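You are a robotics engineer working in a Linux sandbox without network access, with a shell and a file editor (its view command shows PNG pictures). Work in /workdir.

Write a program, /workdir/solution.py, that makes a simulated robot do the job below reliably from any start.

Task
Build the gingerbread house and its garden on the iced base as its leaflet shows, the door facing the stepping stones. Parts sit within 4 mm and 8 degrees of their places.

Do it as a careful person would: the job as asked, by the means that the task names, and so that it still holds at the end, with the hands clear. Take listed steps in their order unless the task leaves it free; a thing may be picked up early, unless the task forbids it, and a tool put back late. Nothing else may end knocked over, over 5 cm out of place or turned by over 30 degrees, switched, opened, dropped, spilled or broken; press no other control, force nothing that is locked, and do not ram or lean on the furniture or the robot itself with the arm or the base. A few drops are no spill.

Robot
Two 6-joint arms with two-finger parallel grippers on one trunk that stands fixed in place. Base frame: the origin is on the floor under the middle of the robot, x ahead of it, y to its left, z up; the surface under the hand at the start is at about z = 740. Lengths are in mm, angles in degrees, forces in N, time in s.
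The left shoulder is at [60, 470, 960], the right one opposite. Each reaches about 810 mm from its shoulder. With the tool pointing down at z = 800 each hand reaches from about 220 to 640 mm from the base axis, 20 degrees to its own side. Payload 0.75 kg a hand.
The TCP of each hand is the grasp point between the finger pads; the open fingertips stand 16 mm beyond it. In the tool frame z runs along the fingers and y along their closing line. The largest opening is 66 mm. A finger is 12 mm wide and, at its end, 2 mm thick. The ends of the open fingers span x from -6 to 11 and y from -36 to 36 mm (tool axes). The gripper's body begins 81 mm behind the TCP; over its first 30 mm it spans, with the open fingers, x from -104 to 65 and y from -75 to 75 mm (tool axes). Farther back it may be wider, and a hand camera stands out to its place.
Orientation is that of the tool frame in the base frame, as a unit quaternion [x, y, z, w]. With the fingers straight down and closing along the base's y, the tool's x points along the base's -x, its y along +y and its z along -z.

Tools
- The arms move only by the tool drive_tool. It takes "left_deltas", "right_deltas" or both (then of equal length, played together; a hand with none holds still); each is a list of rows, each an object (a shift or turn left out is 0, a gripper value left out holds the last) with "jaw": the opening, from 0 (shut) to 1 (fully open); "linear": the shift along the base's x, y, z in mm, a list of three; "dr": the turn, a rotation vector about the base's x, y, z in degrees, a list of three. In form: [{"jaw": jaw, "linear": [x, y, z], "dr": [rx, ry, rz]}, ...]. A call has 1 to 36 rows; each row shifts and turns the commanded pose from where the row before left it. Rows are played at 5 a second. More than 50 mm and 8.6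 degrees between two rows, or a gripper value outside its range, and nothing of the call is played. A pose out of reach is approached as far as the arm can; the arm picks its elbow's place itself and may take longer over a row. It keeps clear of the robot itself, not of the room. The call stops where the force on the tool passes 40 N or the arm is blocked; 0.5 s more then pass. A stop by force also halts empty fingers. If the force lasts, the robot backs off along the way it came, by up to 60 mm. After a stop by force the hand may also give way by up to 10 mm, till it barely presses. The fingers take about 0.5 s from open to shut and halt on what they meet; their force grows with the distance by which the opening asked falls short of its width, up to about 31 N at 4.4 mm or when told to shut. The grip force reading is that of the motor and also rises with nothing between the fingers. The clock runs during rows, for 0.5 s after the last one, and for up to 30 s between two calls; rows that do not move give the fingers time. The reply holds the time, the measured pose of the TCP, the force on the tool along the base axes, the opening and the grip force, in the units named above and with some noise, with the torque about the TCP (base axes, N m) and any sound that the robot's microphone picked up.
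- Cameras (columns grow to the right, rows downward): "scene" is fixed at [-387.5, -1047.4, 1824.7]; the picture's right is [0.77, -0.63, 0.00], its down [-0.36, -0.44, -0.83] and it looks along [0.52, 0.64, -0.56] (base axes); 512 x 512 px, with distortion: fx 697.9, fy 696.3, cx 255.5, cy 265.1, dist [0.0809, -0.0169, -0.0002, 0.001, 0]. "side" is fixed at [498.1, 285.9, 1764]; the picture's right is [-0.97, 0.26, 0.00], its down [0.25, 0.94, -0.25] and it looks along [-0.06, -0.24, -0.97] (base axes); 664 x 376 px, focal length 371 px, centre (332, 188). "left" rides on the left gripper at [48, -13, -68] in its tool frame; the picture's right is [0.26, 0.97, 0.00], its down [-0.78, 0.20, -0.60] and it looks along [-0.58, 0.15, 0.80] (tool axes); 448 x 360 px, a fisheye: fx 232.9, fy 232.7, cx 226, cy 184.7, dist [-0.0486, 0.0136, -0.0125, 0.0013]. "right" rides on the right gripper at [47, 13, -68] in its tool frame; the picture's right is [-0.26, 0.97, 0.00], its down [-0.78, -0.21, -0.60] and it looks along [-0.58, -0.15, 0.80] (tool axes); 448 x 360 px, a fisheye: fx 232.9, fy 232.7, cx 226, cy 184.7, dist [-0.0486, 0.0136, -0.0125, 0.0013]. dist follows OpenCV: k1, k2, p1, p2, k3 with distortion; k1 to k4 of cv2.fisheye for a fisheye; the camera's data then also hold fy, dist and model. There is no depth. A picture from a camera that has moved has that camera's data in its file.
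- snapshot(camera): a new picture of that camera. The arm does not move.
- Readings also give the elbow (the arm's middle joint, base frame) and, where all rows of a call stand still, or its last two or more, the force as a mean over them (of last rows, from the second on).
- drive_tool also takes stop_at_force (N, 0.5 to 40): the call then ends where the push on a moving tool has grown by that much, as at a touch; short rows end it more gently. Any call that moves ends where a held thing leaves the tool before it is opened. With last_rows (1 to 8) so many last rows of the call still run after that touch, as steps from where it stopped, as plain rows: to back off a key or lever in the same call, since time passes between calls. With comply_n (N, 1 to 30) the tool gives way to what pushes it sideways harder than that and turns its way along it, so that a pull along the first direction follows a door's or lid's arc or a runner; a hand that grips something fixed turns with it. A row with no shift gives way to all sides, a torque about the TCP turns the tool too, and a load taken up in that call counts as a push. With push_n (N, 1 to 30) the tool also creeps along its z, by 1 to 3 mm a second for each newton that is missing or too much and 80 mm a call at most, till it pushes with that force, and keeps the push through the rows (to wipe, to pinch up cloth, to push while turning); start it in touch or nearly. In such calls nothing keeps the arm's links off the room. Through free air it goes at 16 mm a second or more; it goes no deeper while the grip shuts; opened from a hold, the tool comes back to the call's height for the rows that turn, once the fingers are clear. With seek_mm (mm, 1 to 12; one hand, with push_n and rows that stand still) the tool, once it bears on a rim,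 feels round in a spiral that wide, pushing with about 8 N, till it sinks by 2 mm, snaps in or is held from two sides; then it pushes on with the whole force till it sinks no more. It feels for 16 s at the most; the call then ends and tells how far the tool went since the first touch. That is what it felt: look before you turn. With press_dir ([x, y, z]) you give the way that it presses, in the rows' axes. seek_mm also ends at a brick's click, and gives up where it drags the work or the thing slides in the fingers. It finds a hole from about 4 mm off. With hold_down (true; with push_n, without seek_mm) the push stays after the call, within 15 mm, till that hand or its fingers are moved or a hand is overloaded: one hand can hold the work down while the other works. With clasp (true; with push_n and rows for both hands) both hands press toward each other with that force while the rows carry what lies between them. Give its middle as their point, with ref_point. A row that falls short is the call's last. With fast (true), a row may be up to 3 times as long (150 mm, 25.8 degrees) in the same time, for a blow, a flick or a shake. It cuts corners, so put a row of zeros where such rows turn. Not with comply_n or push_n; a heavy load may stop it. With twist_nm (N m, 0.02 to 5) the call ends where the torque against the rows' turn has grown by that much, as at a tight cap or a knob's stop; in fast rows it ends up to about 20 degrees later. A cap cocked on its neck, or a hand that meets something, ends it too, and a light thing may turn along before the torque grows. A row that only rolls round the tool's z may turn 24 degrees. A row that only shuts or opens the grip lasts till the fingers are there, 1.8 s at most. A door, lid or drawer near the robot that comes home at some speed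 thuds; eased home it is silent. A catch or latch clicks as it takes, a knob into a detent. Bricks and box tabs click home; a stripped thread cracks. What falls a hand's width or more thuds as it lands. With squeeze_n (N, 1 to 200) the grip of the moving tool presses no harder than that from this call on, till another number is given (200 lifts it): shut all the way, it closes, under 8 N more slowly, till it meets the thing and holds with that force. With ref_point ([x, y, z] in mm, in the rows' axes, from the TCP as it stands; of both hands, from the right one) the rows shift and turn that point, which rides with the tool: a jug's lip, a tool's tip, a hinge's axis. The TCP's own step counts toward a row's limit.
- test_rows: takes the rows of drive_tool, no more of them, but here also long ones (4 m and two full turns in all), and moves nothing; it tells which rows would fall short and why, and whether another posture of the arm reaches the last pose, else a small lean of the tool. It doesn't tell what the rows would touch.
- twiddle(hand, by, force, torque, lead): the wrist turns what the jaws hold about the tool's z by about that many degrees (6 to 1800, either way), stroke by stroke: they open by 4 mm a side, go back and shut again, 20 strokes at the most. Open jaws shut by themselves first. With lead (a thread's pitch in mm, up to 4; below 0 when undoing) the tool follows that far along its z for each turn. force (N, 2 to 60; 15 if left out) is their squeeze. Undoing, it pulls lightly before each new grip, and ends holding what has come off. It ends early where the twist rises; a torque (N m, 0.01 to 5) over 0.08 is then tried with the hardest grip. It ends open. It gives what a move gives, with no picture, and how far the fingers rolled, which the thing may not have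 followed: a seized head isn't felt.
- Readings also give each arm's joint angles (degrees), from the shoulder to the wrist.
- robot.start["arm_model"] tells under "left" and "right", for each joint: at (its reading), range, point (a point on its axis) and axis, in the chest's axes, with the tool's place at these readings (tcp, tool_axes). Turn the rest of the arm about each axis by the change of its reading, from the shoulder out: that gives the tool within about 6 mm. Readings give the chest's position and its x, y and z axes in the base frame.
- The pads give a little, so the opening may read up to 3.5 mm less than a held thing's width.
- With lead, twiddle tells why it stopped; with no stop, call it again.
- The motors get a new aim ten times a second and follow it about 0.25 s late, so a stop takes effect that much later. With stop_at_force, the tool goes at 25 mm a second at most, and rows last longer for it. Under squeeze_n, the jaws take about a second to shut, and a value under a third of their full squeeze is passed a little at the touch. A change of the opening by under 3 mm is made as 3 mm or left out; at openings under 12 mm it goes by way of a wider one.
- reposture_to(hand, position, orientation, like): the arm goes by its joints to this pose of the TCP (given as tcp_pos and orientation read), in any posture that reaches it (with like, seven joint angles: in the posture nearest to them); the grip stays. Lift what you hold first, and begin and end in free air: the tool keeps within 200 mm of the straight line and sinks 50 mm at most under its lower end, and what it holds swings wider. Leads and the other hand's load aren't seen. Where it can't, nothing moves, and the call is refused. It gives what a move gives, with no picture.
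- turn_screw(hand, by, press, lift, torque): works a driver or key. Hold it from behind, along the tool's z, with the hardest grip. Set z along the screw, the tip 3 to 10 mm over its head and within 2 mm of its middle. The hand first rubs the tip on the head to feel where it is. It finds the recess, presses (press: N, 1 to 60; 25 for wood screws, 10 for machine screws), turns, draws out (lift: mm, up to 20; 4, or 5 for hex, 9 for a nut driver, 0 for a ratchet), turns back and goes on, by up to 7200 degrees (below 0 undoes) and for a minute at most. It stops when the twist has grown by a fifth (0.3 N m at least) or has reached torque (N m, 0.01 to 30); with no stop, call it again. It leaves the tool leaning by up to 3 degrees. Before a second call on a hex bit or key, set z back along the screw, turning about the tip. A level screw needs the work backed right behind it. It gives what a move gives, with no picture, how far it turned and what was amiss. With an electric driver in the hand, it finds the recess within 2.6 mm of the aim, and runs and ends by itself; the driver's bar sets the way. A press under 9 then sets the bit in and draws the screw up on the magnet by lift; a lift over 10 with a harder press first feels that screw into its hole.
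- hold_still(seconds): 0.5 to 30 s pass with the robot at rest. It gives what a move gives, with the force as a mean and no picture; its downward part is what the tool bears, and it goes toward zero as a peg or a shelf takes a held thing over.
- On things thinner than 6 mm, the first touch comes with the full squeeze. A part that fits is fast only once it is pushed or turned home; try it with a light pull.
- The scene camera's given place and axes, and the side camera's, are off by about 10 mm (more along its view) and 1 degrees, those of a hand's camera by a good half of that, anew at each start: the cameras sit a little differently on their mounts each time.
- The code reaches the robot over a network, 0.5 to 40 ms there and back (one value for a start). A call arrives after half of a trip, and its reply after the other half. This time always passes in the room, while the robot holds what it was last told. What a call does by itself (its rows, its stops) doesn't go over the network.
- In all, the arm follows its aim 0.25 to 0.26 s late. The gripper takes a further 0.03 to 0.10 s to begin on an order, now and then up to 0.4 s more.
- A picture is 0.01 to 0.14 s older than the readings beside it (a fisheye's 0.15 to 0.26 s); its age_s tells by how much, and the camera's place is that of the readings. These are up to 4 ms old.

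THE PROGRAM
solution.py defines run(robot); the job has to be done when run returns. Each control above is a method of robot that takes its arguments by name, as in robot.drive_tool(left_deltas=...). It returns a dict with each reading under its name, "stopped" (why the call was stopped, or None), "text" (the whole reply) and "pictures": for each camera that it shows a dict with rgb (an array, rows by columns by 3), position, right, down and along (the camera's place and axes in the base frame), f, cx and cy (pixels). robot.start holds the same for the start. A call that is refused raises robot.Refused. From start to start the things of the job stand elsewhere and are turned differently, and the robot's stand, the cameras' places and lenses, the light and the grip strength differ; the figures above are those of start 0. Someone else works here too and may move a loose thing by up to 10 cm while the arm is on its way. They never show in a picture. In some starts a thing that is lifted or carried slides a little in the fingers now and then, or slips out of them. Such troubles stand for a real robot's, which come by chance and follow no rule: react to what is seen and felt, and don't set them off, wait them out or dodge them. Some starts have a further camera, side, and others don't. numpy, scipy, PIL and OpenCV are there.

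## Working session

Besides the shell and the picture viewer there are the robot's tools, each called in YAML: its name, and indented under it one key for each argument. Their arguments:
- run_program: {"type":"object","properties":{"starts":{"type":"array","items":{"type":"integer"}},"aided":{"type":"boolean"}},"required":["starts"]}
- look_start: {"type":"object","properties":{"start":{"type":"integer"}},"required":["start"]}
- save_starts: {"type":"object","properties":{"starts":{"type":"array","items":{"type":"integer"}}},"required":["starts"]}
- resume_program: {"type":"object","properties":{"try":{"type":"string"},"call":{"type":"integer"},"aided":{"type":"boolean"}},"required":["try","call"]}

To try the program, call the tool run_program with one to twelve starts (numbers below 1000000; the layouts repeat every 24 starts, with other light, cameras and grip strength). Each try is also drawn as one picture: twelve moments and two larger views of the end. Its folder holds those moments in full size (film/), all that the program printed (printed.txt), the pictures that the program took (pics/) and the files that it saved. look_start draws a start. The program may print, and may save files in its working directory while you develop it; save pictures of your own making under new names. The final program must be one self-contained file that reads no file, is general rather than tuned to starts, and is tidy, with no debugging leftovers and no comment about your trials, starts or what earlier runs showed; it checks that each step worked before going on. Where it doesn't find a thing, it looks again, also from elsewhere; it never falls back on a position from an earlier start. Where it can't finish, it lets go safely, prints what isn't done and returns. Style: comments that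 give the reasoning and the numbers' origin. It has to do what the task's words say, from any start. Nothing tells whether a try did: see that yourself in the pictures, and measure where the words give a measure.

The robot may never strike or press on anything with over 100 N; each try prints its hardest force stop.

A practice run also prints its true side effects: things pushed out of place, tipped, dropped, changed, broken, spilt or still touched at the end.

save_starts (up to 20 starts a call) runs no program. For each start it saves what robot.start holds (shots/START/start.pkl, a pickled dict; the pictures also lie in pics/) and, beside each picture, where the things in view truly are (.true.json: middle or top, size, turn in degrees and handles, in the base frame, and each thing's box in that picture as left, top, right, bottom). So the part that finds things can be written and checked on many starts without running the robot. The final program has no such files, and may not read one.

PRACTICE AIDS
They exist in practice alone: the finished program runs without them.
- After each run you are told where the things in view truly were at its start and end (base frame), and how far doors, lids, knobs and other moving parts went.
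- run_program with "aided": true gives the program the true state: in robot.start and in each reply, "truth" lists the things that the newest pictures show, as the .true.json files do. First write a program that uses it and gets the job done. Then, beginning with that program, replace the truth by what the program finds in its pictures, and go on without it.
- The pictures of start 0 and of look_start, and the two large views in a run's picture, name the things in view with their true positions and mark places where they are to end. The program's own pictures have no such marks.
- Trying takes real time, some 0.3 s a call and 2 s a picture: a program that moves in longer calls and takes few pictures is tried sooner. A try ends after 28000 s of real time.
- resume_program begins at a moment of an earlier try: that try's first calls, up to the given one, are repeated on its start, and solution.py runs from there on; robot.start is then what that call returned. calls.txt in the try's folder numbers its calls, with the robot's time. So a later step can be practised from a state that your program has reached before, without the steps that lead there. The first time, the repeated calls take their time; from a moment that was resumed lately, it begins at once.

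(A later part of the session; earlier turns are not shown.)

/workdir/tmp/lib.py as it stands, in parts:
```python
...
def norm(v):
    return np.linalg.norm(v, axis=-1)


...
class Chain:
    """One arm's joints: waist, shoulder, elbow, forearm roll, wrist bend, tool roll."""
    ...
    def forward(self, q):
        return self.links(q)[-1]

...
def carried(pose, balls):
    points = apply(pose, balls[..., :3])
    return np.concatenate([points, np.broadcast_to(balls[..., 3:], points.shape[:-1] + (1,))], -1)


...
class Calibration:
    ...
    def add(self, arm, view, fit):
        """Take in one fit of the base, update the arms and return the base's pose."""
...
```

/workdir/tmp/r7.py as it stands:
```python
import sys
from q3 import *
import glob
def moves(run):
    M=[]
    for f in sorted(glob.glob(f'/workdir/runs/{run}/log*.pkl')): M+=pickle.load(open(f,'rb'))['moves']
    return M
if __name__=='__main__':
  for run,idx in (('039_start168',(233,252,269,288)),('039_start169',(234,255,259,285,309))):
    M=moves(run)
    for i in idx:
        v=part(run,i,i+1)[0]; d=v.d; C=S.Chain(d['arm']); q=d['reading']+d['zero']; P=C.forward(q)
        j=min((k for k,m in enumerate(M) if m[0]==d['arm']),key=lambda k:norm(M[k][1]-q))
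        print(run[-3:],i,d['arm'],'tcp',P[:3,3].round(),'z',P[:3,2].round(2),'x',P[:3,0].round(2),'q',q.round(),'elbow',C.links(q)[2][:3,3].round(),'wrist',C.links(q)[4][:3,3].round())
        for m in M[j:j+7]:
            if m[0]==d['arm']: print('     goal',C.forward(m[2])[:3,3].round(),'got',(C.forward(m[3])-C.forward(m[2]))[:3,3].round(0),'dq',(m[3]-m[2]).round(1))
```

```bash
cd /workdir; cat src/m_build.py; cd tmp; python3 r7.py; cat e16.py
```

```text
# ---------------------------------------------------------------------------------------------
# The job
# ---------------------------------------------------------------------------------------------

def hung(kind, seat):
    """The poses of a plate that has one end of its foot in the slot and the other on its rim."""
    if kind not in FOOT:
        return []
    ends, tilt = np.array([-1, 1]), np.degrees(np.arcsin(SLOT_DEPTH / 2 / FOOT[kind]))
    return seat @ shift(ends * (FOOT[kind] - 2)) @ turn(1, ends * tilt) @ shift(-ends * FOOT[kind])


def sits(thing, seat, within=3.2):
    """Whether a part is as near its place as the task asks, 4 mm and 8 degrees.

    What is to take another part must stand more upright than that. A lollipop leans as far as its
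    hole lets it, so it is its height that tells; the candy stick's height is set by its groove.
    """
    pose = at_rest(thing.kind, seat)
    weights = {'lollipop': [0.5, 0.5, 1], 'candy stick': [1, 1, 0.5]}.get(thing.kind, 1)
    off = (thing.centre - apply(pose, thing.middle)) * weights
    angle = misfit(thing, pose)[1]
    return norm(off) < within and angle < (4 if thing.kind in ('wall', 'footed tree') else 8)


def on_ridge(thing, seat):
    """Whether this is the candy stick, and it lies anywhere along the groove between the roofs."""
    local = inverse(at_rest(thing.kind, seat)) @ thing.pose
    return thing.kind in FALL and norm(local[:2, 3]) < 5 and abs(local[2, 2]) > 0.98


class Builder(Handler):
    def __init__(self, robot):
        super().__init__(robot)
        self.rack_place = None   # where the rack stood at first
        self.arranged = False    # base and rack stand within reach
        self.doubtful = False    # something may have moved unseen
        # Odd pictures can also leave a fit or a plan with nothing to work on.
        self.mishaps = (Trouble, robot.Refused, ValueError, LookupError, cv2.error)

    def go_home(self):
        for arm in sorted(self.arms, key=lambda arm: -abs(arm.pose[1, 3])):
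            with contextlib.suppress(Trouble):
                self.send_home(arm)

    def prepare(self):
        self.go_home()
        self.calibrate(4)
        self.survey()
        self.rack_place, self.doubtful = Thing('rack', self.rack.pose), bool(self.missing)

    def write_off(self):
        self.missing += [thing.kind for thing in self.things if thing.lost]
        self.things = [thing for thing in self.things if not thing.lost]

    def take_stock(self):
        """After a mishap: look the table over, follow the holders, and find what is lost."""
        self.write_off()
        self.go_home()
        self.floor = TABLE + 125
        try:
            views = self.overview()
            for holder in [thing for thing in self.things if thing.kind in HOLDERS]:
                self.follow(holder, views)
        finally:
            self.floor = TABLE
        self.review()
        self.write_off()
        if set(self.missing) & set(PLATES):
            with contextlib.suppress(Trouble):
                views += self.rack_views(self.rack.pose)
        self.find_missing(views)
        for kind, seat in self.todo():   # a part may have slipped right into its place
            if not any(kind in BEARS.get(other, ()) for other, _ in self.todo()):
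                for thing, like in itertools.product(self.loose(kind), seat @ SYMMETRY[kind]):
                    if sits(thing, self.base.pose @ like):
                        thing.seat = like
        self.doubtful = False

    def follow(self, holder, views):
        """If a holder has been moved, find it; what it carries has gone along."""
        fit = self.fit(holder.kind, holder.pose, views, [holder])
        group = [holder, *self.riders(holder)]

        def backing(fit):
            carry = fit.pose[None] @ inverse(holder.pose)
            return sum(agreements(thing.kind, carry @ thing.pose, views, 2)[0] for thing in group)

        if fit.match < 0.5:
            guesses = sweep(holder.kind, flat(0, 0, 0), views,
                            [thing for thing in self.things if thing not in group],
                            allowed=lambda ground: norm(ground - holder.centre) < 130)
            slips = (-41, 0, 41) if holder is self.rack else (0,)   # one slot looks like the next
            guesses = [guess @ turn(2, 180 * (guess[:3, 0] @ holder.pose[:3, 0] < 0)) @ shift(x)
                       for guess in guesses for x in slips]
            fits = [self.fit(holder.kind, guess, views, group) for guess in guesses]
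            fit = max([fit] + [each for each in fits if each.match > 0.5], key=backing)
        if norm(fit.thing.centre - holder.centre) > 4 and fit.match > 0.3:
            self.shift_holder(holder, flat(*fit.pose[:2, 3], yaw_of(fit.pose), holder.pose[2, 3]))
            self.arranged = False

    def inspect(self, thing):
        """A close look at a part, to bring its pose up to date."""
        fit = self.examine(thing, 0.55)
        if fit.match < (0.4 if upright(thing.kind, thing.pose) else 0.47):
            thing.lost = True
            raise Trouble(f'the {thing.kind} is no longer where it was')
        thing.pose = fit.pose

    def take(self, things, seat_costs=None):
        """Pick up the handiest of these parts; returns the arm that holds it."""
        seat_costs = seat_costs or dict.fromkeys(self.arms, LAYING[things[0].kind])
        plan, doubted = self.plan_pick(things, seat_costs), None
        thing = plan[0] if plan else things[0]
        self.arranged &= bool(plan)
        for _ in range(3):
            self.inspect(thing)
            # Pictures tell height least well; if put too low, a part leaves the fingers no room.
            for _ in range(3):
                plan = self.plan_pick([thing], seat_costs)
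                if plan:
                    break
                thing.pose = raised(thing.pose, 1.2)
            if not plan:
                break
            if self.pick(*plan, trust=doubted is not None and misfit(thing, doubted)[0] < 3):
                return plan[1]
            doubted = thing.pose
        self.arranged, thing.cramped = False, thing not in self.riders(self.base)
        raise Trouble(f'no {thing.kind} can be reached')

    def arrange(self):
        """The arms are too short for the kit as it is laid out: draw rack and base nearer."""
        self.arranged = self.setbacks > 2   # if this keeps failing, make do as things stand
        for holder, costs in ((self.rack, self.rack_costs), (self.base, self.base_costs)):
            for _ in range(8):
                step = self.plan_site(holder, costs(), [self.rack_place] * (holder is self.base))
                if not norm(step):
                    break
                self.haul(holder, step)
        self.arranged = True

    def haul(self, holder, step):
        """Shift a holder by a step; but if a loose part lies in its way, only move that aside."""
        others = [thing for thing in self.neighbours(holder) if thing.kind in RESTS]
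        hits = self.in_the_way(holder, step, others)
        if hits:
            lane = swept(holder, 1.15 * step)
            arm = self.take(hits[:1], self.clearing_costs(hits[0], lane))
            self.put_down(arm, self.plan_put_down(arm, lane=lane))
            self.inspect(hits[0])   # it may have rolled back
        else:
            self.drag(holder, step)
            self.find_holder(holder)

    def find_holder(self, holder):
        if holder is self.base:
            self.calibration.base_moved()
            self.calibrate(3)
        else:
            views = [self.look(apply(holder.pose, [x, 0, 30]), distances=(220, 260, 300))
                     for x in (-60, 60)]
            self.shift_holder(holder, self.fit(holder.kind, holder.pose, views, [holder], 2).pose)

    def verify(self, thing, views):
        """See that a built-in part is at its seat, or else count it as loose again."""
        pose = self.base.pose @ thing.seat
        spots, fits = apply(pose, PART_BALLS[thing.kind][:, :3]), []
        borne = [other for other in self.built() if thing in self.bearers(other.kind, other.seat)]
        # Some room is left for the pictures' error, as long as the part is easily taken out again.
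        within = 4.2 if borne else 3.2
        for side in (None, pose[:3, 1], -pose[:3, 1], pose[:3, 0]):
            if side is not None:
                with contextlib.suppress(Trouble):
                    views = views[-1:] + [self.look(spots, wish=from_side(side + Z), but=[thing])]
                    self.sight_base(views[-1:])
            pose = self.base.pose @ thing.seat
            for loose in (0.7, 2.5):
                rivals = [self.fit(thing.kind, guess, views, [thing], loose)
                          for guess in [at_rest(thing.kind, pose), *hung(thing.kind, pose)]]
                fits.append(max(rivals, key=lambda fit: fit.match + 0.02 * (fit is rivals[0])))
                if fits[-1].match > 0.45 and sits(fits[-1].thing, pose, within):
                    return
        fits.append(self.refit(thing.kind, at_rest(thing.kind, pose), views, [thing]))
        fit = max(fits, key=lambda fit: fit.match)
        # But for a roof, what bears another part is held in place by it, and mostly hidden.
        if fit.count > 25 and (thing.kind == 'roof' or not borne):
            thing.pose, thing.lost = fit.pose, fit.match < 0.45
            for each in [thing, *borne]:
                each.seat = None
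            print(f'The {thing.kind} is not at its place.')
            self.doubtful = True

    def review(self):
        """Verify all that is built, the latest first, in pictures from all round."""
        views = []
        for bearing in (45, 135, 225, 315) if self.built() else ():
            with contextlib.suppress(Trouble):
                way = self.base.pose[:3, :3] @ turn(2, bearing)[:3, 0]
                views.append(self.look(self.base.centre + 45 * way + 35 * Z,
                                       distances=(220, 260, 320), wish=from_side(way + Z)))
        self.sight_base(views)
        for thing in self.built()[::-1]:
            if thing.seat is not None:
                self.verify(thing, views)

    def build_in(self, kind, seat):
        """One step toward getting a part to this seat."""
        arm = next((arm for arm in self.arms if arm.load), None)
        strays = sorted((thing for thing in self.riders(self.base) if thing.seat is None),
                        key=lambda thing: -thing.centre[2])
        if arm and arm.load.kind != kind:
            self.put_away(arm)
            return
        seat_costs = self.seat_costs(kind, seat)
        if arm and arm.faults < 2 and np.isfinite(self.plan_seating(arm, self.base.pose @ seat)[0]
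                                                  + unseen(kind, arm.hold)):
            thing, views = arm.load, self.seat(arm, seat)
            if views:
                self.sight_base(views)
                self.verify(thing, views)
        elif arm and all(np.isinf(costs).all() for costs in seat_costs.values()):
            self.arranged = False
            self.put_away(arm)
        elif arm and (kind in PLATES or kind == 'cap' and arm.hold[2, 2] > 0):   # upside down
            self.hand_over(arm, seat_costs)
        elif arm:
            self.put_down(arm, self.plan_put_down(arm, seat_costs))
        elif strays and strays[0].kind != kind:
            self.take(strays[:1])
        elif strays and on_ridge(strays[0], self.base.pose @ seat):
            self.slide(strays[0], seat)
            self.verify(strays[0], [])
        elif self.loose(kind):
            self.take(strays[:1] or self.loose(kind), seat_costs)
        else:
            raise Trouble(f'no {kind} can be found')

    def put_rack_back(self):
        for _ in range(3):
            step = (self.rack_place.centre - self.rack.centre) * [1, 1, 0]
            if norm(step) > 20:
                self.haul(self.rack, step)

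    def step(self):
        """Do the next thing that needs doing; returns whether all is done."""
        if not self.rack_place:
            self.prepare()
        elif self.doubtful:
            self.take_stock()
        elif not self.todo():
            if self.setbacks < 4:
                self.put_rack_back()
            self.review()
            return not self.todo()
        elif not self.arranged and not any(arm.load for arm in self.arms):
            self.arrange()
        else:
            self.build_in(*self.todo()[0])
        return False

    def work(self):
        """Go on till all is done, or till many steps in a row have built nothing in."""
        least = len(PARTS)
        while self.idle < 40:
            try:
                if self.step():
                    return
            except self.mishaps as trouble:
                print(f'Looking again: {trouble}.')
                self.doubtful, self.setbacks = True, self.setbacks + 1
            self.idle += 1
            if len(self.todo()) < least:
                least, self.idle, self.setbacks = len(self.todo()), 0, 0

    def wind_up(self):
        """Lay down what is still held, take the hands away, and say what is not done."""
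        self.idle = self.setbacks = 0
        for _, arm in itertools.product(range(4), self.arms):
            with contextlib.suppress(*self.mishaps):
                if arm.load:
                    self.setbacks += 1
                    self.put_away(arm)
        with contextlib.suppress(*self.mishaps):
            if self.rack_place:
                self.put_rack_back()
        with contextlib.suppress(*self.mishaps):
            self.go_home()
        if self.todo():
            print('Not built in: ' + ', '.join(kind for kind, _ in self.todo()) + '.')
        else:
            print('The house and its garden are built.')
        for arm in self.arms:
            if arm.load:
                print(f'The {arm.name} hand found no safe place for the {arm.load.kind}.')
        if self.rack_place and norm(self.rack_place.centre - self.rack.centre) > 50:
            print('The rack is not back at its place.')


def run(robot):
    builder = Builder(robot)
    builder.work()
    builder.wind_up()
168 233 left tcp [ 246. -173.  786.] z [-0.13 -0.73 -0.68] x [-0.46 -0.56  0.69] q [67. 57. 64. 57. 29. 82.] elbow [ 171.  209. 1074.] wrist [273. -28. 921.]
     goal [ 247. -177.  784.] got [1. 1. 0.] dq [-0.1 -0.1  0.3  0.2 -0.1 -0.4]
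     goal [ 246. -185.  776.] got [-1.  1.  2.] dq [ 0.1 -0.5  0.6 -0.3 -0.1  0.2]
     goal [ 244. -193.  768.] got [-0.  0. -0.] dq [-0.   0.1 -0.3 -0.2  0.5  0.1]
     goal [ 243. -202.  758.] got [2. 8. 7.] dq [-0.5 -2.7  4.   1.7 -0.3 -2.4]
     goal [ 243. -202.  758.] got [2. 8. 7.] dq [-0.5 -2.7  4.   1.8 -0.4 -2.4]
     goal [ 243. -202.  758.] got [2. 8. 7.] dq [-0.5 -2.6  4.   1.8 -0.4 -2.4]
     goal [ 243. -202.  758.] got [2. 8. 7.] dq [-0.5 -2.6  3.9  1.7 -0.4 -2.4]
168 252 left tcp [ 247. -172.  787.] z [-0.11 -0.72 -0.68] x [-0.47 -0.57  0.68] q [67. 56. 64. 55. 28. 84.] elbow [ 170.  209. 1077.] wrist [270. -28. 924.]
     goal [ 246. -177.  784.] got [-1.  0. -1.] dq [ 0.1 -0.   0.2  0.2 -0.1 -0.5]
     goal [ 245. -185.  776.] got [ 1.  2. -2.] dq [-0.2  0.   0.2  0.1  0.4 -0.2]
     goal [ 244. -192.  768.] got [1. 3. 3.] dq [-0.2 -1.1  1.5  0.9 -0.2 -1.4]
     goal [ 244. -192.  768.] got [1. 4. 2.] dq [-0.2 -1.   1.5  0.4 -0.2 -0.7]
     goal [ 244. -192.  768.] got [1. 4. 2.] dq [-0.2 -1.   1.4  0.4 -0.1 -0.8]
     goal [ 244. -192.  768.] got [1. 4. 2.] dq [-0.2 -0.9  1.4  0.5 -0.1 -0.9]
     goal [ 243. -202.  758.] got [ 2. 14. 12.] dq [-0.7 -4.4  6.7  3.  -1.  -4. ]
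168 269 left tcp [ 245. -173.  787.] z [-0.11 -0.72 -0.69] x [-0.49 -0.57  0.67] q [68. 56. 64. 53. 28. 84.] elbow [ 168.  209. 1077.] wrist [266. -30. 924.]
     goal [ 246. -177.  784.] got [ 0.  2. -1.] dq [-0.1 -0.1  0.4 -0.1  0.   0.1]
     goal [ 245. -185.  776.] got [ 1. -0. -1.] dq [-0.1  0.3 -0.5 -0.6  0.4  0.7]
     goal [ 244. -192.  768.] got [-0.  2.  1.] dq [-0.1 -0.4  0.5 -0.2  0.5 -0. ]
     goal [ 244. -192.  768.] got [0. 1. 1.] dq [-0.1 -0.2  0.1 -0.1  0.4 -0.1]
     goal [ 243. -202.  758.] got [ 2. 10. 11.] dq [-0.6 -3.6  5.3  2.7 -0.6 -3.5]
     goal [ 243. -202.  758.] got [ 2. 10. 11.] dq [-0.6 -3.6  5.3  2.7 -0.6 -3.5]
     goal [ 243. -202.  758.] got [ 2. 10. 11.] dq [-0.6 -3.6  5.2  2.7 -0.7 -3.5]
168 288 left tcp [ 246. -176.  794.] z [-0.14 -0.7  -0.7 ] x [ 0.32 -0.7   0.64] q [ 67.  57.  61.  50.  32. 136.] elbow [ 171.  208. 1073.] wrist [274. -36. 933.]
     goal [ 246. -177.  784.] got [ 3.  2. -1.] dq [-0.2  0.1 -0.2 -0.9  0.3  0.7]
     goal [ 246. -177.  784.] got [ 1. -0. -1.] dq [ 0.   0.1 -0.   0.1 -0.3 -0.4]
     goal [ 245. -185.  776.] got [ 0.  1. -1.] dq [-0.  -0.1  0.2 -0.5  0.1  0.4]
     goal [ 243. -193.  768.] got [3. 7. 8.] dq [-0.5 -2.6  3.9  1.7 -0.9 -2.5]
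     goal [ 243. -193.  768.] got [3. 8. 8.] dq [-0.5 -2.6  3.9  1.7 -0.9 -2.5]
     goal [ 243. -193.  768.] got [3. 8. 8.] dq [-0.5 -2.6  3.9  1.7 -1.  -2.5]
     goal [ 243. -193.  768.] got [3. 8. 7.] dq [-0.5 -2.6  3.9  1.7 -0.9 -2.5]
169 234 left tcp [ 259. -124.  796.] z [ 0.   -0.76 -0.65] x [ 0.    0.65 -0.76] q [ 66.  47.  84.  83.  18. -99.] elbow [ 166.  234. 1123.] wrist [259.  27. 926.]
     goal [ 263. -128.  781.] got [2. 0. 6.] dq [-0.1 -0.8 -0.1 -3.5  0.   3.9]
     goal [ 263. -128.  781.] got [2. 0. 6.] dq [-0.1 -0.8 -0.1 -3.5  0.   4. ]
     goal [ 263. -128.  781.] got [2. 0. 6.] dq [-0.1 -0.8 -0.1 -3.5 -0.1  4. ]
     goal [ 263. -128.  781.] got [2. 0. 6.] dq [-0.1 -0.8 -0.1 -3.5 -0.1  4. ]
     goal [ 262. -136.  774.] got [ 2.  8. 13.] dq [-0.5 -2.9  2.6 -1.8  0.2  1.9]
     goal [ 262. -136.  774.] got [ 2.  8. 13.] dq [-0.5 -2.8  2.6 -1.7  0.3  1.9]
     goal [ 262. -136.  774.] got [ 2.  8. 13.] dq [-0.5 -2.8  2.6 -1.7  0.2  1.9]
169 255 right tcp [ 259. -158.  799.] z [-0.   -0.13 -0.99] x [-0.01 -0.99  0.13] q [ 60.  25. 110.  -5.  52. -27.] elbow [ 151. -316. 1208.] wrist [ 259. -132.  997.]
     goal [ 261. -156.  794.] got [ 0. -1. -1.] dq [-0.   0.   0.1 -0.1 -0.  -0. ]
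     goal [ 261. -157.  784.] got [-0. -1. -1.] dq [ 0.1  0.2  0.  -0.2 -0.   0.4]
     goal [ 261. -159.  773.] got [-1.  0. -0.] dq [ 0.   0.   0.1  0.2 -0.1 -0.1]
     goal [ 261. -161.  759.] got [-1. -1.  0.] dq [ 0.1 -0.1  0.2 -0.1  0.1  0. ]
     goal [ 261. -162.  783.] got [ 0. -0. -1.] dq [-0.   0.   0.1 -0.  -0.2  0. ]
     goal [ 260. -162.  785.] got [-1. -1. -1.] dq [ 0.   0.2  0.1  0.  -0.1 -0. ]
     goal [ 260. -162.  764.] got [ 0. -1. -1.] dq [-0.   0.1  0.  -0.1  0.1 -0.1]
169 259 left tcp [ 259. -121.  803.] z [-0.01 -0.78 -0.63] x [ 0.    0.63 -0.78] q [  65.   45.   86.   89.   20. -105.] elbow [ 167.  238. 1128.] wrist [261.  34. 929.]
     goal [ 262. -128.  781.] got [-2.  2. 19.] dq [ 0.1 -2.9  1.2 -6.   0.3  6.4]
     goal [ 262. -128.  781.] got [-2.  2. 19.] dq [ 0.1 -2.9  1.1 -6.   0.2  6.4]
     goal [ 262. -128.  781.] got [-2.  2. 19.] dq [ 0.1 -2.8  1.1 -6.   0.3  6.4]
     goal [ 262. -128.  781.] got [-2.  2. 19.] dq [ 0.1 -2.8  1.  -6.   0.3  6.4]
     goal [ 262. -123.  785.] got [-4.  2. 10.] dq [ 0.2 -1.7  0.2 -9.   0.3  9.4]
     goal [ 300.  300. 1000.] got [-2.  4. 13.] dq [-0.6 -0.5 -2.   0.3  3.5  0.1]
     goal [516.  32. 940.] got [-1.  0. -4.] dq [ 0.   0.3  0.1 -0.1  0.1  0.1]
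169 285 left tcp [ 257. -112.  804.] z [ 0.01 -0.78 -0.63] x [-0.01  0.63 -0.78] q [  65.   44.   89.   95.   18. -110.] elbow [ 164.  242. 1135.] wrist [255.  43. 930.]
     goal [ 262. -127.  781.] got [-6. 17. 20.] dq [-0.2 -5.1  5.5 -1.3  0.2  1.8]
     goal [ 262. -127.  781.] got [-6. 17. 20.] dq [-0.2 -5.1  5.5 -1.3  0.2  1.8]
     goal [ 262. -127.  781.] got [-6. 17. 20.] dq [-0.2 -5.1  5.5 -1.4  0.3  1.8]
     goal [ 262. -127.  781.] got [-6. 16. 20.] dq [-0.2 -5.1  5.4 -1.4  0.3  1.8]
     goal [ 262. -123.  785.] got [-6. 19. 15.] dq [-0.3 -4.9  5.8 -0.9  0.3  1. ]
     goal [ 300.  300. 1000.] got [0. 0. 2.] dq [-0.  -0.3 -0.  -0.1 -0.1  0. ]
169 309 left tcp [ 258. -122.  802.] z [ 0.   -0.77 -0.64] x [ 0.    0.64 -0.77] q [  66.   45.   86.   88.   18. -104.] elbow [ 165.  237. 1128.] wrist [257.  32. 930.]
     goal [ 261. -127.  782.] got [-0.  1. 11.] dq [-0.1 -1.5  0.1 -6.5  0.3  6.6]
     goal [ 261. -127.  782.] got [-0.  1. 11.] dq [-0.1 -1.5  0.1 -5.8  0.4  5.9]
     goal [ 261. -127.  782.] got [-0.  0. 11.] dq [-0.  -1.5  0.1 -5.7  0.3  5.9]
     goal [ 261. -127.  782.] got [-0.  0. 11.] dq [-0.  -1.5  0.1 -5.7  0.3  5.9]
     goal [ 261. -123.  786.] got [0. 1. 2.] dq [-0.1 -0.5 -0.3 -6.   0.1  5.8]
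def trace(cls,name,show=lambda s,a,r:''):
    @wrap_method(cls,name)
    def _(f,s,*a,**k):
        try: r=f(s,*a,**k)
        except Trouble as e:
            if not hasattr(e,'told'): e.told=1; say(name,'TROUBLE',e,[(x.name,x.lineno) for x in traceback.extract_tb(e.__traceback__) if x.name not in('_','<lambda>')])
            raise
        t=show(s,a,r)
        if t is not None: say(name,t)
        return r
def tinfo(t): return '%s %s'%(t.kind,t.centre.round())
trace(Handler,'pick',lambda s,a,r:'%s %s %s tilt %.0f gap %.1f slack %.0f'%(r,tinfo(a[0]),a[1].name,angle_between(a[1].pose[:3,2],-Z),a[1].gap,a[1].slack(a[1].pose)))
trace(Handler,'hand_over',lambda s,a,r:'%s'%s.other(a[0]).pose[:3,3].round()); trace(Handler,'put_down',lambda s,a,r:a[1][:3,3].round()); trace(Handler,'drag',lambda s,a,r:'%s %s'%(tinfo(a[0]),a[1]))
trace(Builder,'find_holder',lambda s,a,r:'%s %.0f'%(tinfo(a[0]),yaw_of(a[0].pose)))
LASTFIT=[]
@wrap_method(Fit,'__init__')
def _(f,s,*a,**k): f(s,*a,**k); LASTFIT.append(s); del LASTFIT[:-12]
def finfo(f): return 'm%.2f n%d %s'%(f.match,f.count,f.step.round(1))
STK=[]
_fs=find_stick
def find_stick(views,pose,*a):
    r=_fs(views,pose,*a); STK[:]=['sc %s turn %.0f'%(r[1],angle_between(r[0][:3,2],pose[:3,2]))]; return r
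@wrap_method(Handler,'gauge')
def _(f,s,arm,views):
    LASTFIT.clear(); STK.clear(); r=f(s,arm,views); b=max(LASTFIT,key=lambda x:x.match-.03*LASTFIT.index(x)); at=''
    if LOW:
        Q=inverse(s.base.pose@LOW[0])@arm.load.pose
        at='AT %s'%difference(np.eye(4),Q).round(1) if not STK else 'TIP %s lean %.0f'%((apply(Q,-BALL*Z)+BALL*Z).round(1),angle_between(Q[:3,2],Z))
    say('  gauge v%d'%len(views),'' if r else 'UNSEEN','try%d'%LASTFIT.index(b),finfo(b),*STK,at); return r
trace(Handler,'sight_base',lambda s,a,r:None if min(f.match for f in LASTFIT[-1-len(a[0]):])>.7 and max(norm(f.step[:3]) for f in LASTFIT[-1-len(a[0]):])<2 else ' | '.join('m%.2f n%d %s'%(f.match,f.count,f.step[:3].round(1)) for f in LASTFIT[-1-len(a[0]):]))
trace(Builder,'inspect',lambda s,a,r:tinfo(a[0])+finfo(LASTFIT[-1]))
trace(Builder,'verify',lambda s,a,r:('SEATED ' if a[0].seat is not None else 'UNSEATED ')+tinfo(a[0])+finfo(LASTFIT[-1]))
trace(Builder,'review',lambda s,a,r:'done')
def after(b): pass
trace(Builder,'follow',lambda s,a,r:tinfo(a[0])+finfo(LASTFIT[-1]))
trace(Builder,'take_stock',lambda s,a,r:'missing %s'%s.missing)
trace(Builder,'prepare',lambda s,a,r:'missing %s %s'%(s.missing,[tinfo(t) for t in s.things if t.kind not in PLATES]))
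trace(Builder,'step',lambda s,a,r:None)
@wrap_method(Handler,'close_on')
def _(f,s,arm,thing,grasp,width):
    say('  pregrasp',finfo(LASTFIT[-1]))
    try: f(s,arm,thing,grasp,width)
    finally: say('  closed %.1f/%.0f force %.1f'%(arm.gap,width,NOW['last'][arm.name+'_grip_force']),difference(np.eye(4),inverse(thing.pose@grasp)@arm.pose).round(1))
LOW=[]
@wrap_method(Handler,'lower')
def _(f,s,arm,seat,*a):
    LOW.append(seat); say('lower',arm.load.kind,arm.name,'tilt %.0f slack %.0f'%(angle_between(arm.pose[:3,2],-Z),arm.slack(arm.pose))); B[:]=[s]
    try: return f(s,arm,seat,*a)
    finally: LOW.clear()
B=[]
@wrap_method(Arm,'glide')
def _(f,s,goal,*a,**k):
    f(s,goal,*a,**k)
    if LOW:
        P=inverse(B[0].base.pose@LOW[0]); say('    aim',(P@goal@s.hold)[:3,3].round(1),'err',difference(P@goal@s.hold,P@s.load.pose).round(1))
@wrap_method(Surveyor,'confirm')
def _(f,s,fit):
    r=f(s,fit); say('confirm',fit.thing.kind,fit.thing.centre.round(),round(fit.match,2),bool(r),finfo(LASTFIT[-1]),len(LASTFIT[-1].views)); return r
SKIP=[]; LIMIT=[1e9]; MAXSET=[99]
@wrap_method(Planner,'todo')
def _(f,s): return [p for p in f(s) if p[0] not in SKIP]
@wrap_method(Builder,'step')
def _(f,s):
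    if NOW['t']>LIMIT[0] or s.setbacks>MAXSET[0]: raise TimeoutError('time')
    if len(VIEWS)-DONE[0]>60: dump()
    try: return f(s)
    except Trouble: raise
    except Exception: say(traceback.format_exc()); raise
def layout(robot):
    b=[t for t in robot.start['truth'] if 'base' in t['name']][0]['centre']
    return min(BASES,key=lambda k:norm(np.array(BASES[k])-b[:2]))
HOUSE=['wall','window gable','door gable','roof','candy stick']; GARDEN=[k for k in RESTS if k not in HOUSE]
def run(robot):
    setup(robot); b=Builder(Spy(robot))
    try: b.work(); b.wind_up(); after(b); say('TODO',[k for k,_ in b.todo()])
    except Exception: say(traceback.format_exc()); b.snap(b.arms[0])
    finish()
BASES={0: (505, 56), 1: (556, 67), 2: (472, 41), 3: (449, 77), 4: (506, 42), 5: (544, 73), 6: (509, 30), 7: (552, -20), 8: (552, -70), 9: (447, -7), 10: (509, -70), 11: (556, -12), 12: (566, 28), 13: (527, -49), 14: (538, 37), 15: (531, -86), 16: (632, -109), 17: (537, 42), 18: (535, -165), 19: (536, -48), 20: (538, -41), 21: (538, 41), 22: (539, 89), 23: (563, -21)}
```

```bash
cd /workdir/tmp; grep -n "BODY\b" ../src/*.py | head -20; grep -n -A12 "^BODY" ../src/*.py | head -40; cat > r8.py <<'E'
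from r7 import *
import os
R=[]
for d in sorted(glob.glob('/workdir/runs/03[5-9]_*')):
    run=os.path.basename(d)
    try: M=moves(run)
    except Exception as e: continue
    for k,m in enumerate(M):
        C=S.Chain(m[0]); G=C.forward(m[2]); P=C.forward(m[3])
        def plat(P):
            b=S.carried(P,S.BODY); x,y,z=b[:,:3].T
            dx,dz=x-170,z-835
            g=np.where((dx>0)&(dz>0),np.hypot(dx,dz),np.maximum(dx,dz))-b[:,3]
            return g.min(), b[g.argmin(),:3]
        g,w=plat(G)
        if g<45: R.append((run,k,m[0],g,plat(P)[0],norm((P-G)[:3,3]),w,m[2]))
print(len(R))
import collections
for lo in range(0,45,3):
    rr=[r for r in R if lo<=r[3]<lo+3]
    if rr: print(lo,len(rr),'stalled',sum(r[5]>5 for r in rr),'got gap',np.percentile([r[4] for r in rr],[0,50,100]).round(), collections.Counter((r[0][-3:],r[2][0],r[5]>5) for r in rr).most_common(6))
E
python3 r8.py
```

```text
../src/c_shapes.py:162:BODY = np.array([(0, y, -97, 21) for y in span(-57, 57, 19)]                     # rail
../src/c_shapes.py:168:HAND_BALLS = np.vstack([FINGER, FINGER * [1, -1, 1, 1], BODY])
../src/c_shapes.py:174:    sides = np.repeat([0.5, -0.5, 0], [len(FINGER), len(FINGER), len(BODY)])
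../src/k_plan.py:48:    body = np.vstack([BODY + [0, 0, -back, 8] for back in (0, 25, 50)])
../src/k_plan.py:49:    fingers = hand_balls(widths + 7)[..., :-len(BODY), :]
../src/k_plan.py:78:    giver[-len(BODY):, 3] += 8
../src/k_plan.py:416:                room = self.clearance(carried(tools, BODY[[0, 6, 9, 12]]), []) > 8
../src/c_shapes.py:162:BODY = np.array([(0, y, -97, 21) for y in span(-57, 57, 19)]                     # rail
../src/c_shapes.py-163-                + [(0, 0, z, 34) for z in (-125, -160, -195)]                    # motor, wrist
../src/c_shapes.py-164-                + [(-45, 0, -122, 20), (-80, -6, -116, 26), (-80, 6, -116, 26)]  # housing
../src/c_shapes.py-165-                + [(50, y, -73, 14) for y in (-13, 13)] + [(35, 0, -95, 16)])    # camera
../src/c_shapes.py-166-
../src/c_shapes.py-167-
../src/c_shapes.py-168-HAND_BALLS = np.vstack([FINGER, FINGER * [1, -1, 1, 1], BODY])
../src/c_shapes.py-169-OPEN = 66.0   # the largest opening
../src/c_shapes.py-170-
../src/c_shapes.py-171-
../src/c_shapes.py-172-def hand_balls(gap):
../src/c_shapes.py-173-    """The balls at one opening, or at each of many."""
../src/c_shapes.py-174-    sides = np.repeat([0.5, -0.5, 0], [len(FINGER), len(FINGER), len(BODY)])
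1811
0 2 stalled 0 got gap [2. 3. 3.] [(('138', 'r', np.False_), 2)]
6 3 stalled 0 got gap [10. 12. 12.] [(('157', 'l', np.False_), 1), (('163', 'r', np.False_), 1), (('165', 'r', np.False_), 1)]
9 25 stalled 9 got gap [ 9. 11. 21.] [(('168', 'l', np.True_), 8), (('157', 'l', np.False_), 4), (('149', 'r', np.False_), 3), (('137', 'r', np.False_), 2), (('167', 'l', np.False_), 2), (('167', 'r', np.False_), 2)]
12 42 stalled 10 got gap [12. 15. 23.] [(('168', 'l', np.False_), 9), (('157', 'l', np.False_), 6), (('168', 'l', np.True_), 4), (('137', 'r', np.False_), 3), (('139', 'r', np.False_), 3), (('150', 'l', np.True_), 3)]
15 75 stalled 26 got gap [14. 18. 26.] [(('169', 'l', np.True_), 23), (('168', 'l', np.False_), 6), (('154', 'r', np.False_), 5), (('167', 'r', np.False_), 4), (('169', 'r', np.False_), 4), (('154', 'l', np.False_), 3)]
18 80 stalled 5 got gap [17. 20. 24.] [(('167', 'r', np.False_), 7), (('168', 'l', np.True_), 5), (('134', 'r', np.False_), 4), (('136', 'l', np.False_), 4), (('137', 'r', np.False_), 4), (('141', 'r', np.False_), 4)]
21 152 stalled 2 got gap [18. 23. 27.] [(('141', 'r', np.False_), 14), (('134', 'r', np.False_), 11), (('136', 'r', np.False_), 11), (('167', 'r', np.False_), 9), (('135', 'l', np.False_), 8), (('136', 'l', np.False_), 6)]
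24 183 stalled 0 got gap [22. 26. 30.] [(('141', 'r', np.False_), 18), (('136', 'l', np.False_), 10), (('147', 'l', np.False_), 9), (('134', 'r', np.False_), 6), (('137', 'l', np.False_), 6), (('158', 'r', np.False_), 6)]
27 190 stalled 4 got gap [23. 29. 36.] [(('141', 'r', np.False_), 11), (('137', 'r', np.False_), 10), (('139', 'l', np.False_), 10), (('156', 'r', np.False_), 9), (('136', 'r', np.False_), 7), (('158', 'l', np.False_), 7)]
30 211 stalled 5 got gap [26. 31. 35.] [(('173', 'l', np.False_), 9), (('137', 'l', np.False_), 8), (('139', 'l', np.False_), 8), (('149', 'l', np.False_), 8), (('134', 'l', np.False_), 7), (('157', 'l', np.False_), 7)]
33 226 stalled 5 got gap [28. 34. 40.] [(('139', 'l', np.False_), 20), (('157', 'l', np.False_), 14), (('156', 'l', np.False_), 9), (('140', 'l', np.False_), 8), (('167', 'l', np.False_), 8), (('141', 'r', np.False_), 7)]
36 208 stalled 3 got gap [33. 38. 52.] [(('139', 'l', np.False_), 16), (('141', 'l', np.False_), 13), (('173', 'l', np.False_), 9), (('134', 'l', np.False_), 8), (('136', 'r', np.False_), 7), (('154', 'l', np.False_), 7)]
39 201 stalled 4 got gap [33. 40. 44.] [(('139', 'l', np.False_), 14), (('135', 'l', np.False_), 10), (('167', 'l', np.False_), 8), (('137', 'l', np.False_), 7), (('141', 'l', np.False_), 7), (('141', 'r', np.False_), 7)]
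42 213 stalled 4 got gap [37. 43. 47.] [(('139', 'l', np.False_), 12), (('173', 'l', np.False_), 9), (('141', 'l', np.False_), 8), (('157', 'l', np.False_), 8), (('171', 'r', np.False_), 8), (('142', 'l', np.False_), 7)]
```

View /workdir/start0/pics/000_scene.png

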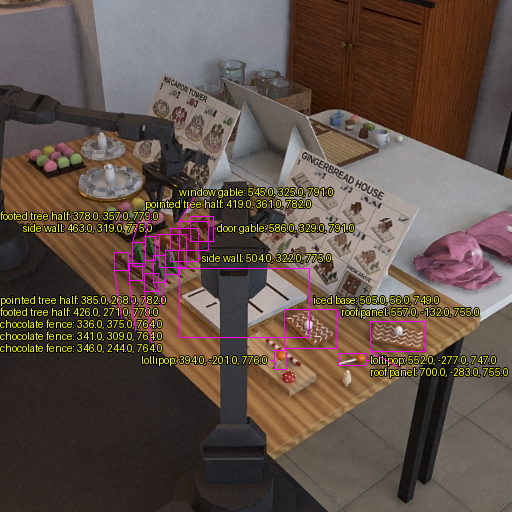

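```bash
cd /workdir/tmp; cat >> r8.py <<'E'
seen=set()
for r in sorted(R,key=lambda r:r[6][1]):
    if r[3]<18 or r[5]>5:
        key=(r[0],r[1]//15,r[5]>5)
        if key in seen: continue
        seen.add(key); print(r[0][-3:],r[1],r[2][0],'goal gap %.0f got %.0f miss %.0f'%r[3:6],r[6].round(),'STALL'*int(r[5]>5))
E
python3 r8.py | tail -n +17
```

```text
169 343 r goal gap 18 got 18 miss 0 [ 204. -177.  854.] 
169 386 r goal gap 17 got 17 miss 1 [ 203. -148.  854.] 
156 608 r goal gap 18 got 16 miss 2 [ 196. -147.  870.] 
134 202 l goal gap 30 got 25 miss 9 [ 211. -133.  865.] STALL
168 432 l goal gap 18 got 24 miss 11 [ 204. -133.  855.] STALL
168 435 l goal gap 18 got 24 miss 11 [ 204. -133.  855.] STALL
158 222 l goal gap 28 got 23 miss 8 [ 208. -129.  865.] STALL
169 218 l goal gap 33 got 29 miss 7 [ 215. -128.  865.] STALL
160 538 l goal gap 17 got 19 miss 3 [ 188. -121.  868.] 
136 570 l goal gap 17 got 21 miss 4 [ 187. -117.  869.] 
163 504 r goal gap 16 got 19 miss 3 [ 187. -116.  859.] 
168 344 l goal gap 13 got 15 miss 11 [ 204. -111.  812.] STALL
168 345 l goal gap 13 got 15 miss 11 [ 204. -111.  812.] STALL
168 376 l goal gap 12 got 14 miss 18 [ 203. -111.  811.] STALL
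168 404 l goal gap 12 got 14 miss 15 [ 203. -110.  810.] STALL
168 405 l goal gap 12 got 14 miss 15 [ 203. -110.  810.] STALL
160 527 l goal gap 34 got 28 miss 6 [ 190. -105.  886.] STALL
168 343 l goal gap 14 got 15 miss 0 [ 205. -102.  822.] 
168 372 l goal gap 13 got 14 miss 5 [ 204. -101.  820.] 
136 541 l goal gap 36 got 31 miss 6 [ 192. -101.  887.] STALL
168 401 l goal gap 13 got 13 miss 2 [ 204. -101.  820.] 
149 328 r goal gap 14 got 13 miss 1 [175. -91. 874.] 
139 678 l goal gap 30 got 36 miss 7 [192. -90. 881.] STALL
139 671 l goal gap 28 got 34 miss 7 [191. -88. 879.] STALL
164 388 l goal gap 40 got 33 miss 7 [140. -82. 901.] STALL
139 448 r goal gap 13 got 14 miss 1 [178. -81. 873.] 
157 325 l goal gap 14 got 16 miss 3 [124. -80. 875.] 
157 320 l goal gap 35 got 40 miss 5 [161. -80. 896.] STALL
157 311 l goal gap 15 got 14 miss 3 [124. -79. 876.] 
157 307 l goal gap 31 got 27 miss 5 [129. -79. 892.] STALL
154 330 r goal gap 17 got 17 miss 1 [201. -75. 824.] 
139 653 l goal gap 43 got 38 miss 8 [193. -74. 895.] STALL
154 451 l goal gap 14 got 16 miss 3 [184. -69. 867.] 
135 336 l goal gap 22 got 20 miss 7 [209. -68. 854.] STALL
155 512 l goal gap 42 got 37 miss 5 [155. -68. 903.] STALL
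157 587 l goal gap 16 got 14 miss 7 [209. -67. 851.] STALL
135 335 l goal gap 18 got 18 miss 1 [209. -67. 830.] 
157 586 l goal gap 13 got 13 miss 1 [209. -67. 826.] 
157 276 l goal gap 40 got 36 miss 6 [145. -66. 901.] STALL
137 279 l goal gap 37 got 52 miss 18 [215. -62. 860.] STALL
169 352 l goal gap 15 got 20 miss 16 [206. -61. 837.] STALL
157 583 l goal gap 10 got 11 miss 2 [205. -61. 838.] 
167 303 l goal gap 10 got 10 miss 0 [194. -61. 838.] 
136 404 r goal gap 16 got 18 miss 3 [183. -61. 862.] 
159 305 l goal gap 42 got 38 miss 5 [205. -60. 878.] STALL
143 274 l goal gap 44 got 40 miss 5 [215. -57. 882.] STALL
154 448 l goal gap 17 got 19 miss 2 [186. -53. 869.] 
169 455 l goal gap 15 got 20 miss 11 [205. -53. 844.] STALL
169 424 l goal gap 15 got 21 miss 27 [205. -52. 843.] STALL
169 392 l goal gap 16 got 23 miss 19 [206. -52. 843.] STALL
145 343 r goal gap 11 got 11 miss 1 [143. -51. 872.] 
160 432 r goal gap 15 got 14 miss 1 [176. -48. 863.] 
169 459 l goal gap 16 got 18 miss 3 [205. -48. 848.] 
155 439 r goal gap 18 got 18 miss 1 [213. -43. 844.] 
165 379 r goal gap 14 got 14 miss 1 [176. -42. 863.] 
167 322 r goal gap 15 got 16 miss 2 [199. -37. 831.] 
136 423 r goal gap 15 got 20 miss 5 [184. -36. 869.] 
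166 358 r goal gap 14 got 12 miss 1 [210. -36. 820.] 
167 411 r goal gap 17 got 18 miss 1 [199. -29. 845.] 
147 303 l goal gap 33 got 30 miss 7 [219. -29. 858.] STALL
144 558 l goal gap 37 got 34 miss 6 [220. -14. 873.] STALL
137 369 r goal gap 15 got 15 miss 1 [198. -13. 840.] 
134 508 l goal gap 42 got 38 miss 6 [188. -13. 896.] STALL
156 683 l goal gap 17 got 16 miss 1 [185. -12. 862.] 
157 346 l goal gap 17 got 20 miss 3 [158.  -6. 878.] 
134 409 r goal gap 13 got 13 miss 2 [197.  -1. 838.] 
150 45 l goal gap 13 got 16 miss 13 [204.   0. 825.] STALL
154 377 r goal gap 16 got 16 miss 0 [200.  13. 839.] 
158 472 r goal gap 17 got 16 miss 2 [196.  15. 851.] 
141 412 r goal gap 23 got 24 miss 6 [207.  26. 833.] STALL
160 450 r goal gap 16 got 15 miss 5 [197.  27. 847.] 
145 249 l goal gap 18 got 20 miss 3 [193.  32. 857.] 
165 362 r goal gap 13 got 13 miss 1 [186.  33. 857.] 
137 339 r goal gap 14 got 13 miss 0 [178.  36. 862.] 
139 508 r goal gap 15 got 15 miss 0 [184.  51. 868.] 
149 352 r goal gap 12 got 10 miss 2 [193.  51. 846.] 
168 317 r goal gap 31 got 28 miss 5 [207.  56. 878.] STALL
144 580 r goal gap 40 got 35 miss 6 [193.  58. 897.] STALL
134 375 r goal gap 32 got 28 miss 6 [207.  75. 863.] STALL
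167 388 r goal gap 12 got 11 miss 1 [192.  83. 848.] 
138 430 r goal gap 14 got 14 miss 2 [173.  93. 870.] 
```

```bash
cd /workdir/tmp; cat st.py; cat p1.py; cat q3.py; cat nt.sh; cat s1.py; grep -n "put_down\|TROUBLE\|pick " ../runs/039_start168/note.txt | tail -22;  grep -n "put_down\|TROUBLE\|pick " ../runs/039_start169/note.txt | tail -22
```

```text
"state(V,i): a Builder on a kinematic stand-in, as things stood at view i"
from sv import *
import lib as S
class Rb:
    class Refused(Exception): pass
    def __init__(s,k): s.start=pickle.load(open(f'/workdir/shots/{k%24}/start.pkl','rb'))
def state(V,i,k=0):
    b=S.Builder(Rb(k)); d=V[i].d
    for arm in b.arms:
        w=[v for v in V[:i+2] if v.d['arm']==arm.name][-1].d if arm.name!=d['arm'] else d
        arm.reading,arm.zero,arm.mount=w['reading'],w['zero'],w['mount']; arm.gap=w.get('gap',66)
        def go(path,gap=None,free=True,arm=arm):
            arm.reading=path[-1]-arm.zero; arm.gap=arm.gap if gap is None else gap
            if arm.load: arm.load.pose=arm.pose@arm.hold
        arm.follow=go; arm.anchor=lambda:None
    for kind,p,seated,held in d['things']:
        t=S.Thing(kind,p); b.things.append(t)
        if kind=='base': b.base=t
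        if kind=='rack': b.rack=t; b.left_end=355
        if kind=='block': b.right_end=t.centre[1]-115
        if seated:
            t.seat=inverse(b.base.pose)@p
        if held:
            arm=min(b.arms,key=lambda a:norm(a.pose[:3,3]-t.centre)); arm.load=t; arm.hold=inverse(arm.pose)@p; arm.grasp=inverse(arm.hold)
            arm.width={'lollipop':23,'roof':19,'stem':18,'cap':28.5,'candy stick':9}.get(kind,6.5); arm.gap=arm.width-2
    r0=[t for t in next(v for v in V if any(t[0]=='rack' for t in v.d['things']) and any(t[0]=='block' for t in v.d['things'])).d['things'] if t[0]=='rack'][0]
    b.rack_place=S.Thing('rack',r0[1]); b.left_end=b.rack_place.centre[1]+125; b.floor,b.far_end=TABLE,np.inf; b.arranged=True
    return b
from q3 import *
import time
def st(run,i,k):
    V=part(run,0,45)+part(run,i-12,i+3); return V,state(V,45+12,k)
if __name__=='__main__':
  for k,i in ((151,150),(152,186),(155,363)):
    V,b=st('037_start%d'%k,i,k); arm=[a for a in b.arms if a.load][0]; kind,seat=b.todo()[0]; G=GRASPS[kind]
    print(k,kind,arm.name,len(G.costs),'rim',(G.widths>8).sum(),'held',inverse(arm.hold)[:3,2].round(2),inverse(arm.hold)[:3,3].round(0))
    sc=b.seat_costs(kind,seat)
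    for a in b.arms:
        ok=np.isfinite(sc[a]); print('  ',a.name,'finite',ok.sum(),'faces',(ok&(G.widths<8)).sum(),'min',sc[a].min().round(1),'tilts',np.unique(np.degrees(np.arctan2(G.tools[ok,0,2],-G.tools[ok,2,2])).round()))
    print('   seating now',b.plan_seating(arm,b.base.pose@seat)[0])
    t0=time.time()
    try: r=b.plan_pass(arm,sc); print('  ok',r[0][:3,2],r[1])
    except Trouble as e: print(e)
    print(time.time()-t0)
"fences in the rack: surveys, and 140's later looks"
from st import *
import re
def part(run,lo,hi):
    out={}
    for f in sorted(glob.glob(f'/workdir/runs/{run}/log*.pkl')):
        a=int(f[-8:-4])
        if a>hi or a+95<lo: continue
        for j,d in enumerate(pickle.load(open(f,'rb'))['views']):
            if lo<=a+j<hi:
                v=S.View({**d['pic'],'rgb':cv2.imdecode(d['pic']['rgb'],1)},d['pose'],d['hands']); v.balance=d['balance']; v.d=d; out[a+j]=v
    return [out[k] for k in sorted(out)]
def marks(run,word): return [int(m.group(1)) for l in open('../runs/%s/note.txt'%run) for m in [re.match(r'\[ *\d+ +\d+ +(\d+)\] '+word,l)] if m]
if __name__=='__main__':
  FITS=[]; _i=S.Fit.__init__
  def init(s,k,*a,**kw): _i(s,k,*a,**kw); FITS.append(s)
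  S.Fit.__init__=init
  for k in range(134,144):
    run='036_start%d'%k; e=marks(run,'prepare')[0]; V=part(run,0,e+1); b=state(V,e,k)
    true=[t.centre for t in b.things if t.kind=='fence']; b.things=[t for t in b.things if t.kind!='fence']; b.missing=['fence']*4; FITS.clear()
    b.find_racked(V[8:22]); print(k,len(b.missing),' '.join('%.0f:m%.2f n%d'%(min(norm(f.thing.centre-c) for c in true),f.match,f.count) for f in sorted(FITS,key=lambda f:-f.evidence)[:7]),flush=True)
  run='036_start140'
  for e in marks(run,'take_stock')[1:]:
    s=max(x for x in marks(run,'follow base') if x<e); V=part(run,s-10,e+1); b=state(V,len(V)-1,140)
    b.things=[t for t in b.things if t.kind!='fence' or t.seat is not None]; b.missing=['fence']*2; FITS.clear(); b.find_racked(V[:-1])
    print(e,len(b.missing),' '.join('%s:m%.2f n%d'%(f.thing.centre.round(),f.match,f.count) for f in sorted(FITS,key=lambda f:-f.evidence)[:4]),flush=True)
    for j,batch in enumerate(b.lying('fence',V[:10])):
        near=lambda spot:[v for v in sorted(V[:10],key=lambda v:norm(v.eye-spot)) if v.shows(spot[None])[0]][:3]
        F=[b.fit('fence',g,near(S.Thing('fence',g).centre)) for g in batch]
        print('    ',j,' '.join('%s %.0f:m%.2f n%d%s'%(f.thing.centre.round(),yaw_of(f.pose),f.share,f.count,'' if b.plausible(f.thing) else 'X') for f in F))
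        if j==1: break
#!/bin/bash
# nt.sh RUN_startK from to : condensed note
grep -v '\]     aim' /workdir/runs/$1/note.txt | awk -v a=${2:-0} -v b=${3:-9999} '{l=$0; sub(/^\[ */,"",l); split(l,f,/[ \]]+/); if(f[3]>=a&&f[3]<=b) print}' | sed -E 's/^\[ *[0-9]+ +([0-9]+) +([0-9]+)\]/\1 v\2/; s/ +/ /g; s/\[ /[/g; s/ \]/]/g; s/\.( |\])/\1/g' | cut -c1-${W:-170}
def setup(robot):
    LIMIT[0]=3400; MAXSET[0]=3
18:[ 783  415  49] pick True wall [456. 317. 796.] left tilt 10 gap 5.2 slack 41
51:[ 986  522  73] pick True wall [501. 318. 796.] left tilt 20 gap 4.9 slack 40
69:[1121  594  87] pick True window gable [542. 324. 817.] left tilt 9 gap 4.5 slack 35
90:[1274  679 103] pick True door gable [582. 326. 816.] left tilt 9 gap 5.6 slack 27
111:[1425  758 119] pick True roof [ 550. -136.  774.] right tilt 20 gap 17.5 slack 20
124:[1562  837 129] pick True roof [ 693. -289.  775.] right tilt 38 gap 17.5 slack 16
126:[1604  860 130] put_down [ 560. -162.  740.]
131:[1635  884 133] pick True roof [ 560. -163.  778.] right tilt 49 gap 17.5 slack 18
154:[1770  956 147] pick True candy stick [ 428. -175.  788.] right tilt 10 gap 7.7 slack 30
173:[1912 1026 161] pick True footed tree [420. 271. 805.] left tilt 0 gap 4.5 slack 44
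192:[2075 1103 175] pick True footed tree [374. 355. 806.] left tilt 0 gap 4.5 slack 34
210:[2244 1176 189] pick True pointed tree [415. 357. 810.] left tilt 21 gap 4.5 slack 40
231:[2397 1252 203] pick True pointed tree [382. 265. 809.] left tilt 20 gap 4.5 slack 26
250:[2551 1331 217] pick True stem [ 482. -325.  785.] right tilt 25 gap 17.1 slack 38
265:[2716 1425 230] pick True lollipop [ 389. -203.  799.] right tilt 12 gap 20.3 slack 40
267:[2769 1451 231] put_down [ 242. -218.  751.]
271:[2814 1486 234] pick TROUBLE the lollipop was missed [('pick', 2340), ('close_on', 2309)]
293:[3004 1615 253] pick TROUBLE the lollipop was missed [('pick', 2340), ('close_on', 2309)]
315:[3165 1735 270] pick TROUBLE the lollipop was missed [('pick', 2340), ('close_on', 2309)]
337:[3378 1878 289] pick TROUBLE the lollipop was missed [('pick', 2340), ('close_on', 2309)]
24:[ 638  344  42] inspect TROUBLE the stem is no longer where it was [('inspect', 2771)]
40:[ 924  529  67] pick True wall [487. 316. 794.] left tilt 10 gap 5.4 slack 40
58:[1053  601  81] pick True wall [530. 316. 797.] left tilt 10 gap 5.4 slack 33
76:[1185  672  95] pick True window gable [570. 316. 813.] left tilt 9 gap 4.8 slack 29
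97:[1351  759 111] pick True door gable [612. 316. 813.] left tilt 9 gap 5.4 slack 19
118:[1489  832 127] pick True roof [ 224. -212.  779.] right tilt 20 gap 17.7 slack 44
143:[1696  944 145] pick True roof [ 768. -267.  770.] right tilt 50 gap 17.4 slack 2
145:[1730  961 146] put_down [ 285. -189.  740.]
150:[1768  988 149] pick True roof [ 288. -189.  773.] left tilt 42 gap 18.0 slack 11
170:[1919 1065 163] pick True candy stick [ 519. -188.  785.] right tilt 11 gap 7.8 slack 27
184:[2046 1138 174] pick True footed tree [447. 271. 803.] left tilt 1 gap 4.2 slack 40
202:[2218 1216 189] pick True footed tree [406. 361. 803.] left tilt 1 gap 4.2 slack 38
220:[2363 1282 203] pick True pointed tree [449. 360. 808.] left tilt 21 gap 4.5 slack 36
244:[2509 1357 217] pick True pointed tree [407. 270. 806.] left tilt 20 gap 4.2 slack 31
266:[2653 1436 232] pick True stem [ 420. -165.  772.] right tilt 3 gap 17.7 slack 32
268:[2701 1461 233] put_down [ 260. -185.  752.]
272:[2730 1486 235] pick TROUBLE the stem was missed [('pick', 2340), ('close_on', 2309)]
295:[2933 1626 257] pick True stem [ 261. -163.  772.] right tilt 8 gap 17.4 slack 43
297:[2961 1644 258] put_down [ 260. -185.  752.]
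301:[2986 1665 260] pick TROUBLE the stem was missed [('pick', 2340), ('close_on', 2309)]
325:[3223 1830 286] pick TROUBLE the stem was missed [('pick', 2340), ('close_on', 2309)]
348:[3463 1983 310] pick TROUBLE the stem was missed [('pick', 2340), ('close_on', 2309)]
```

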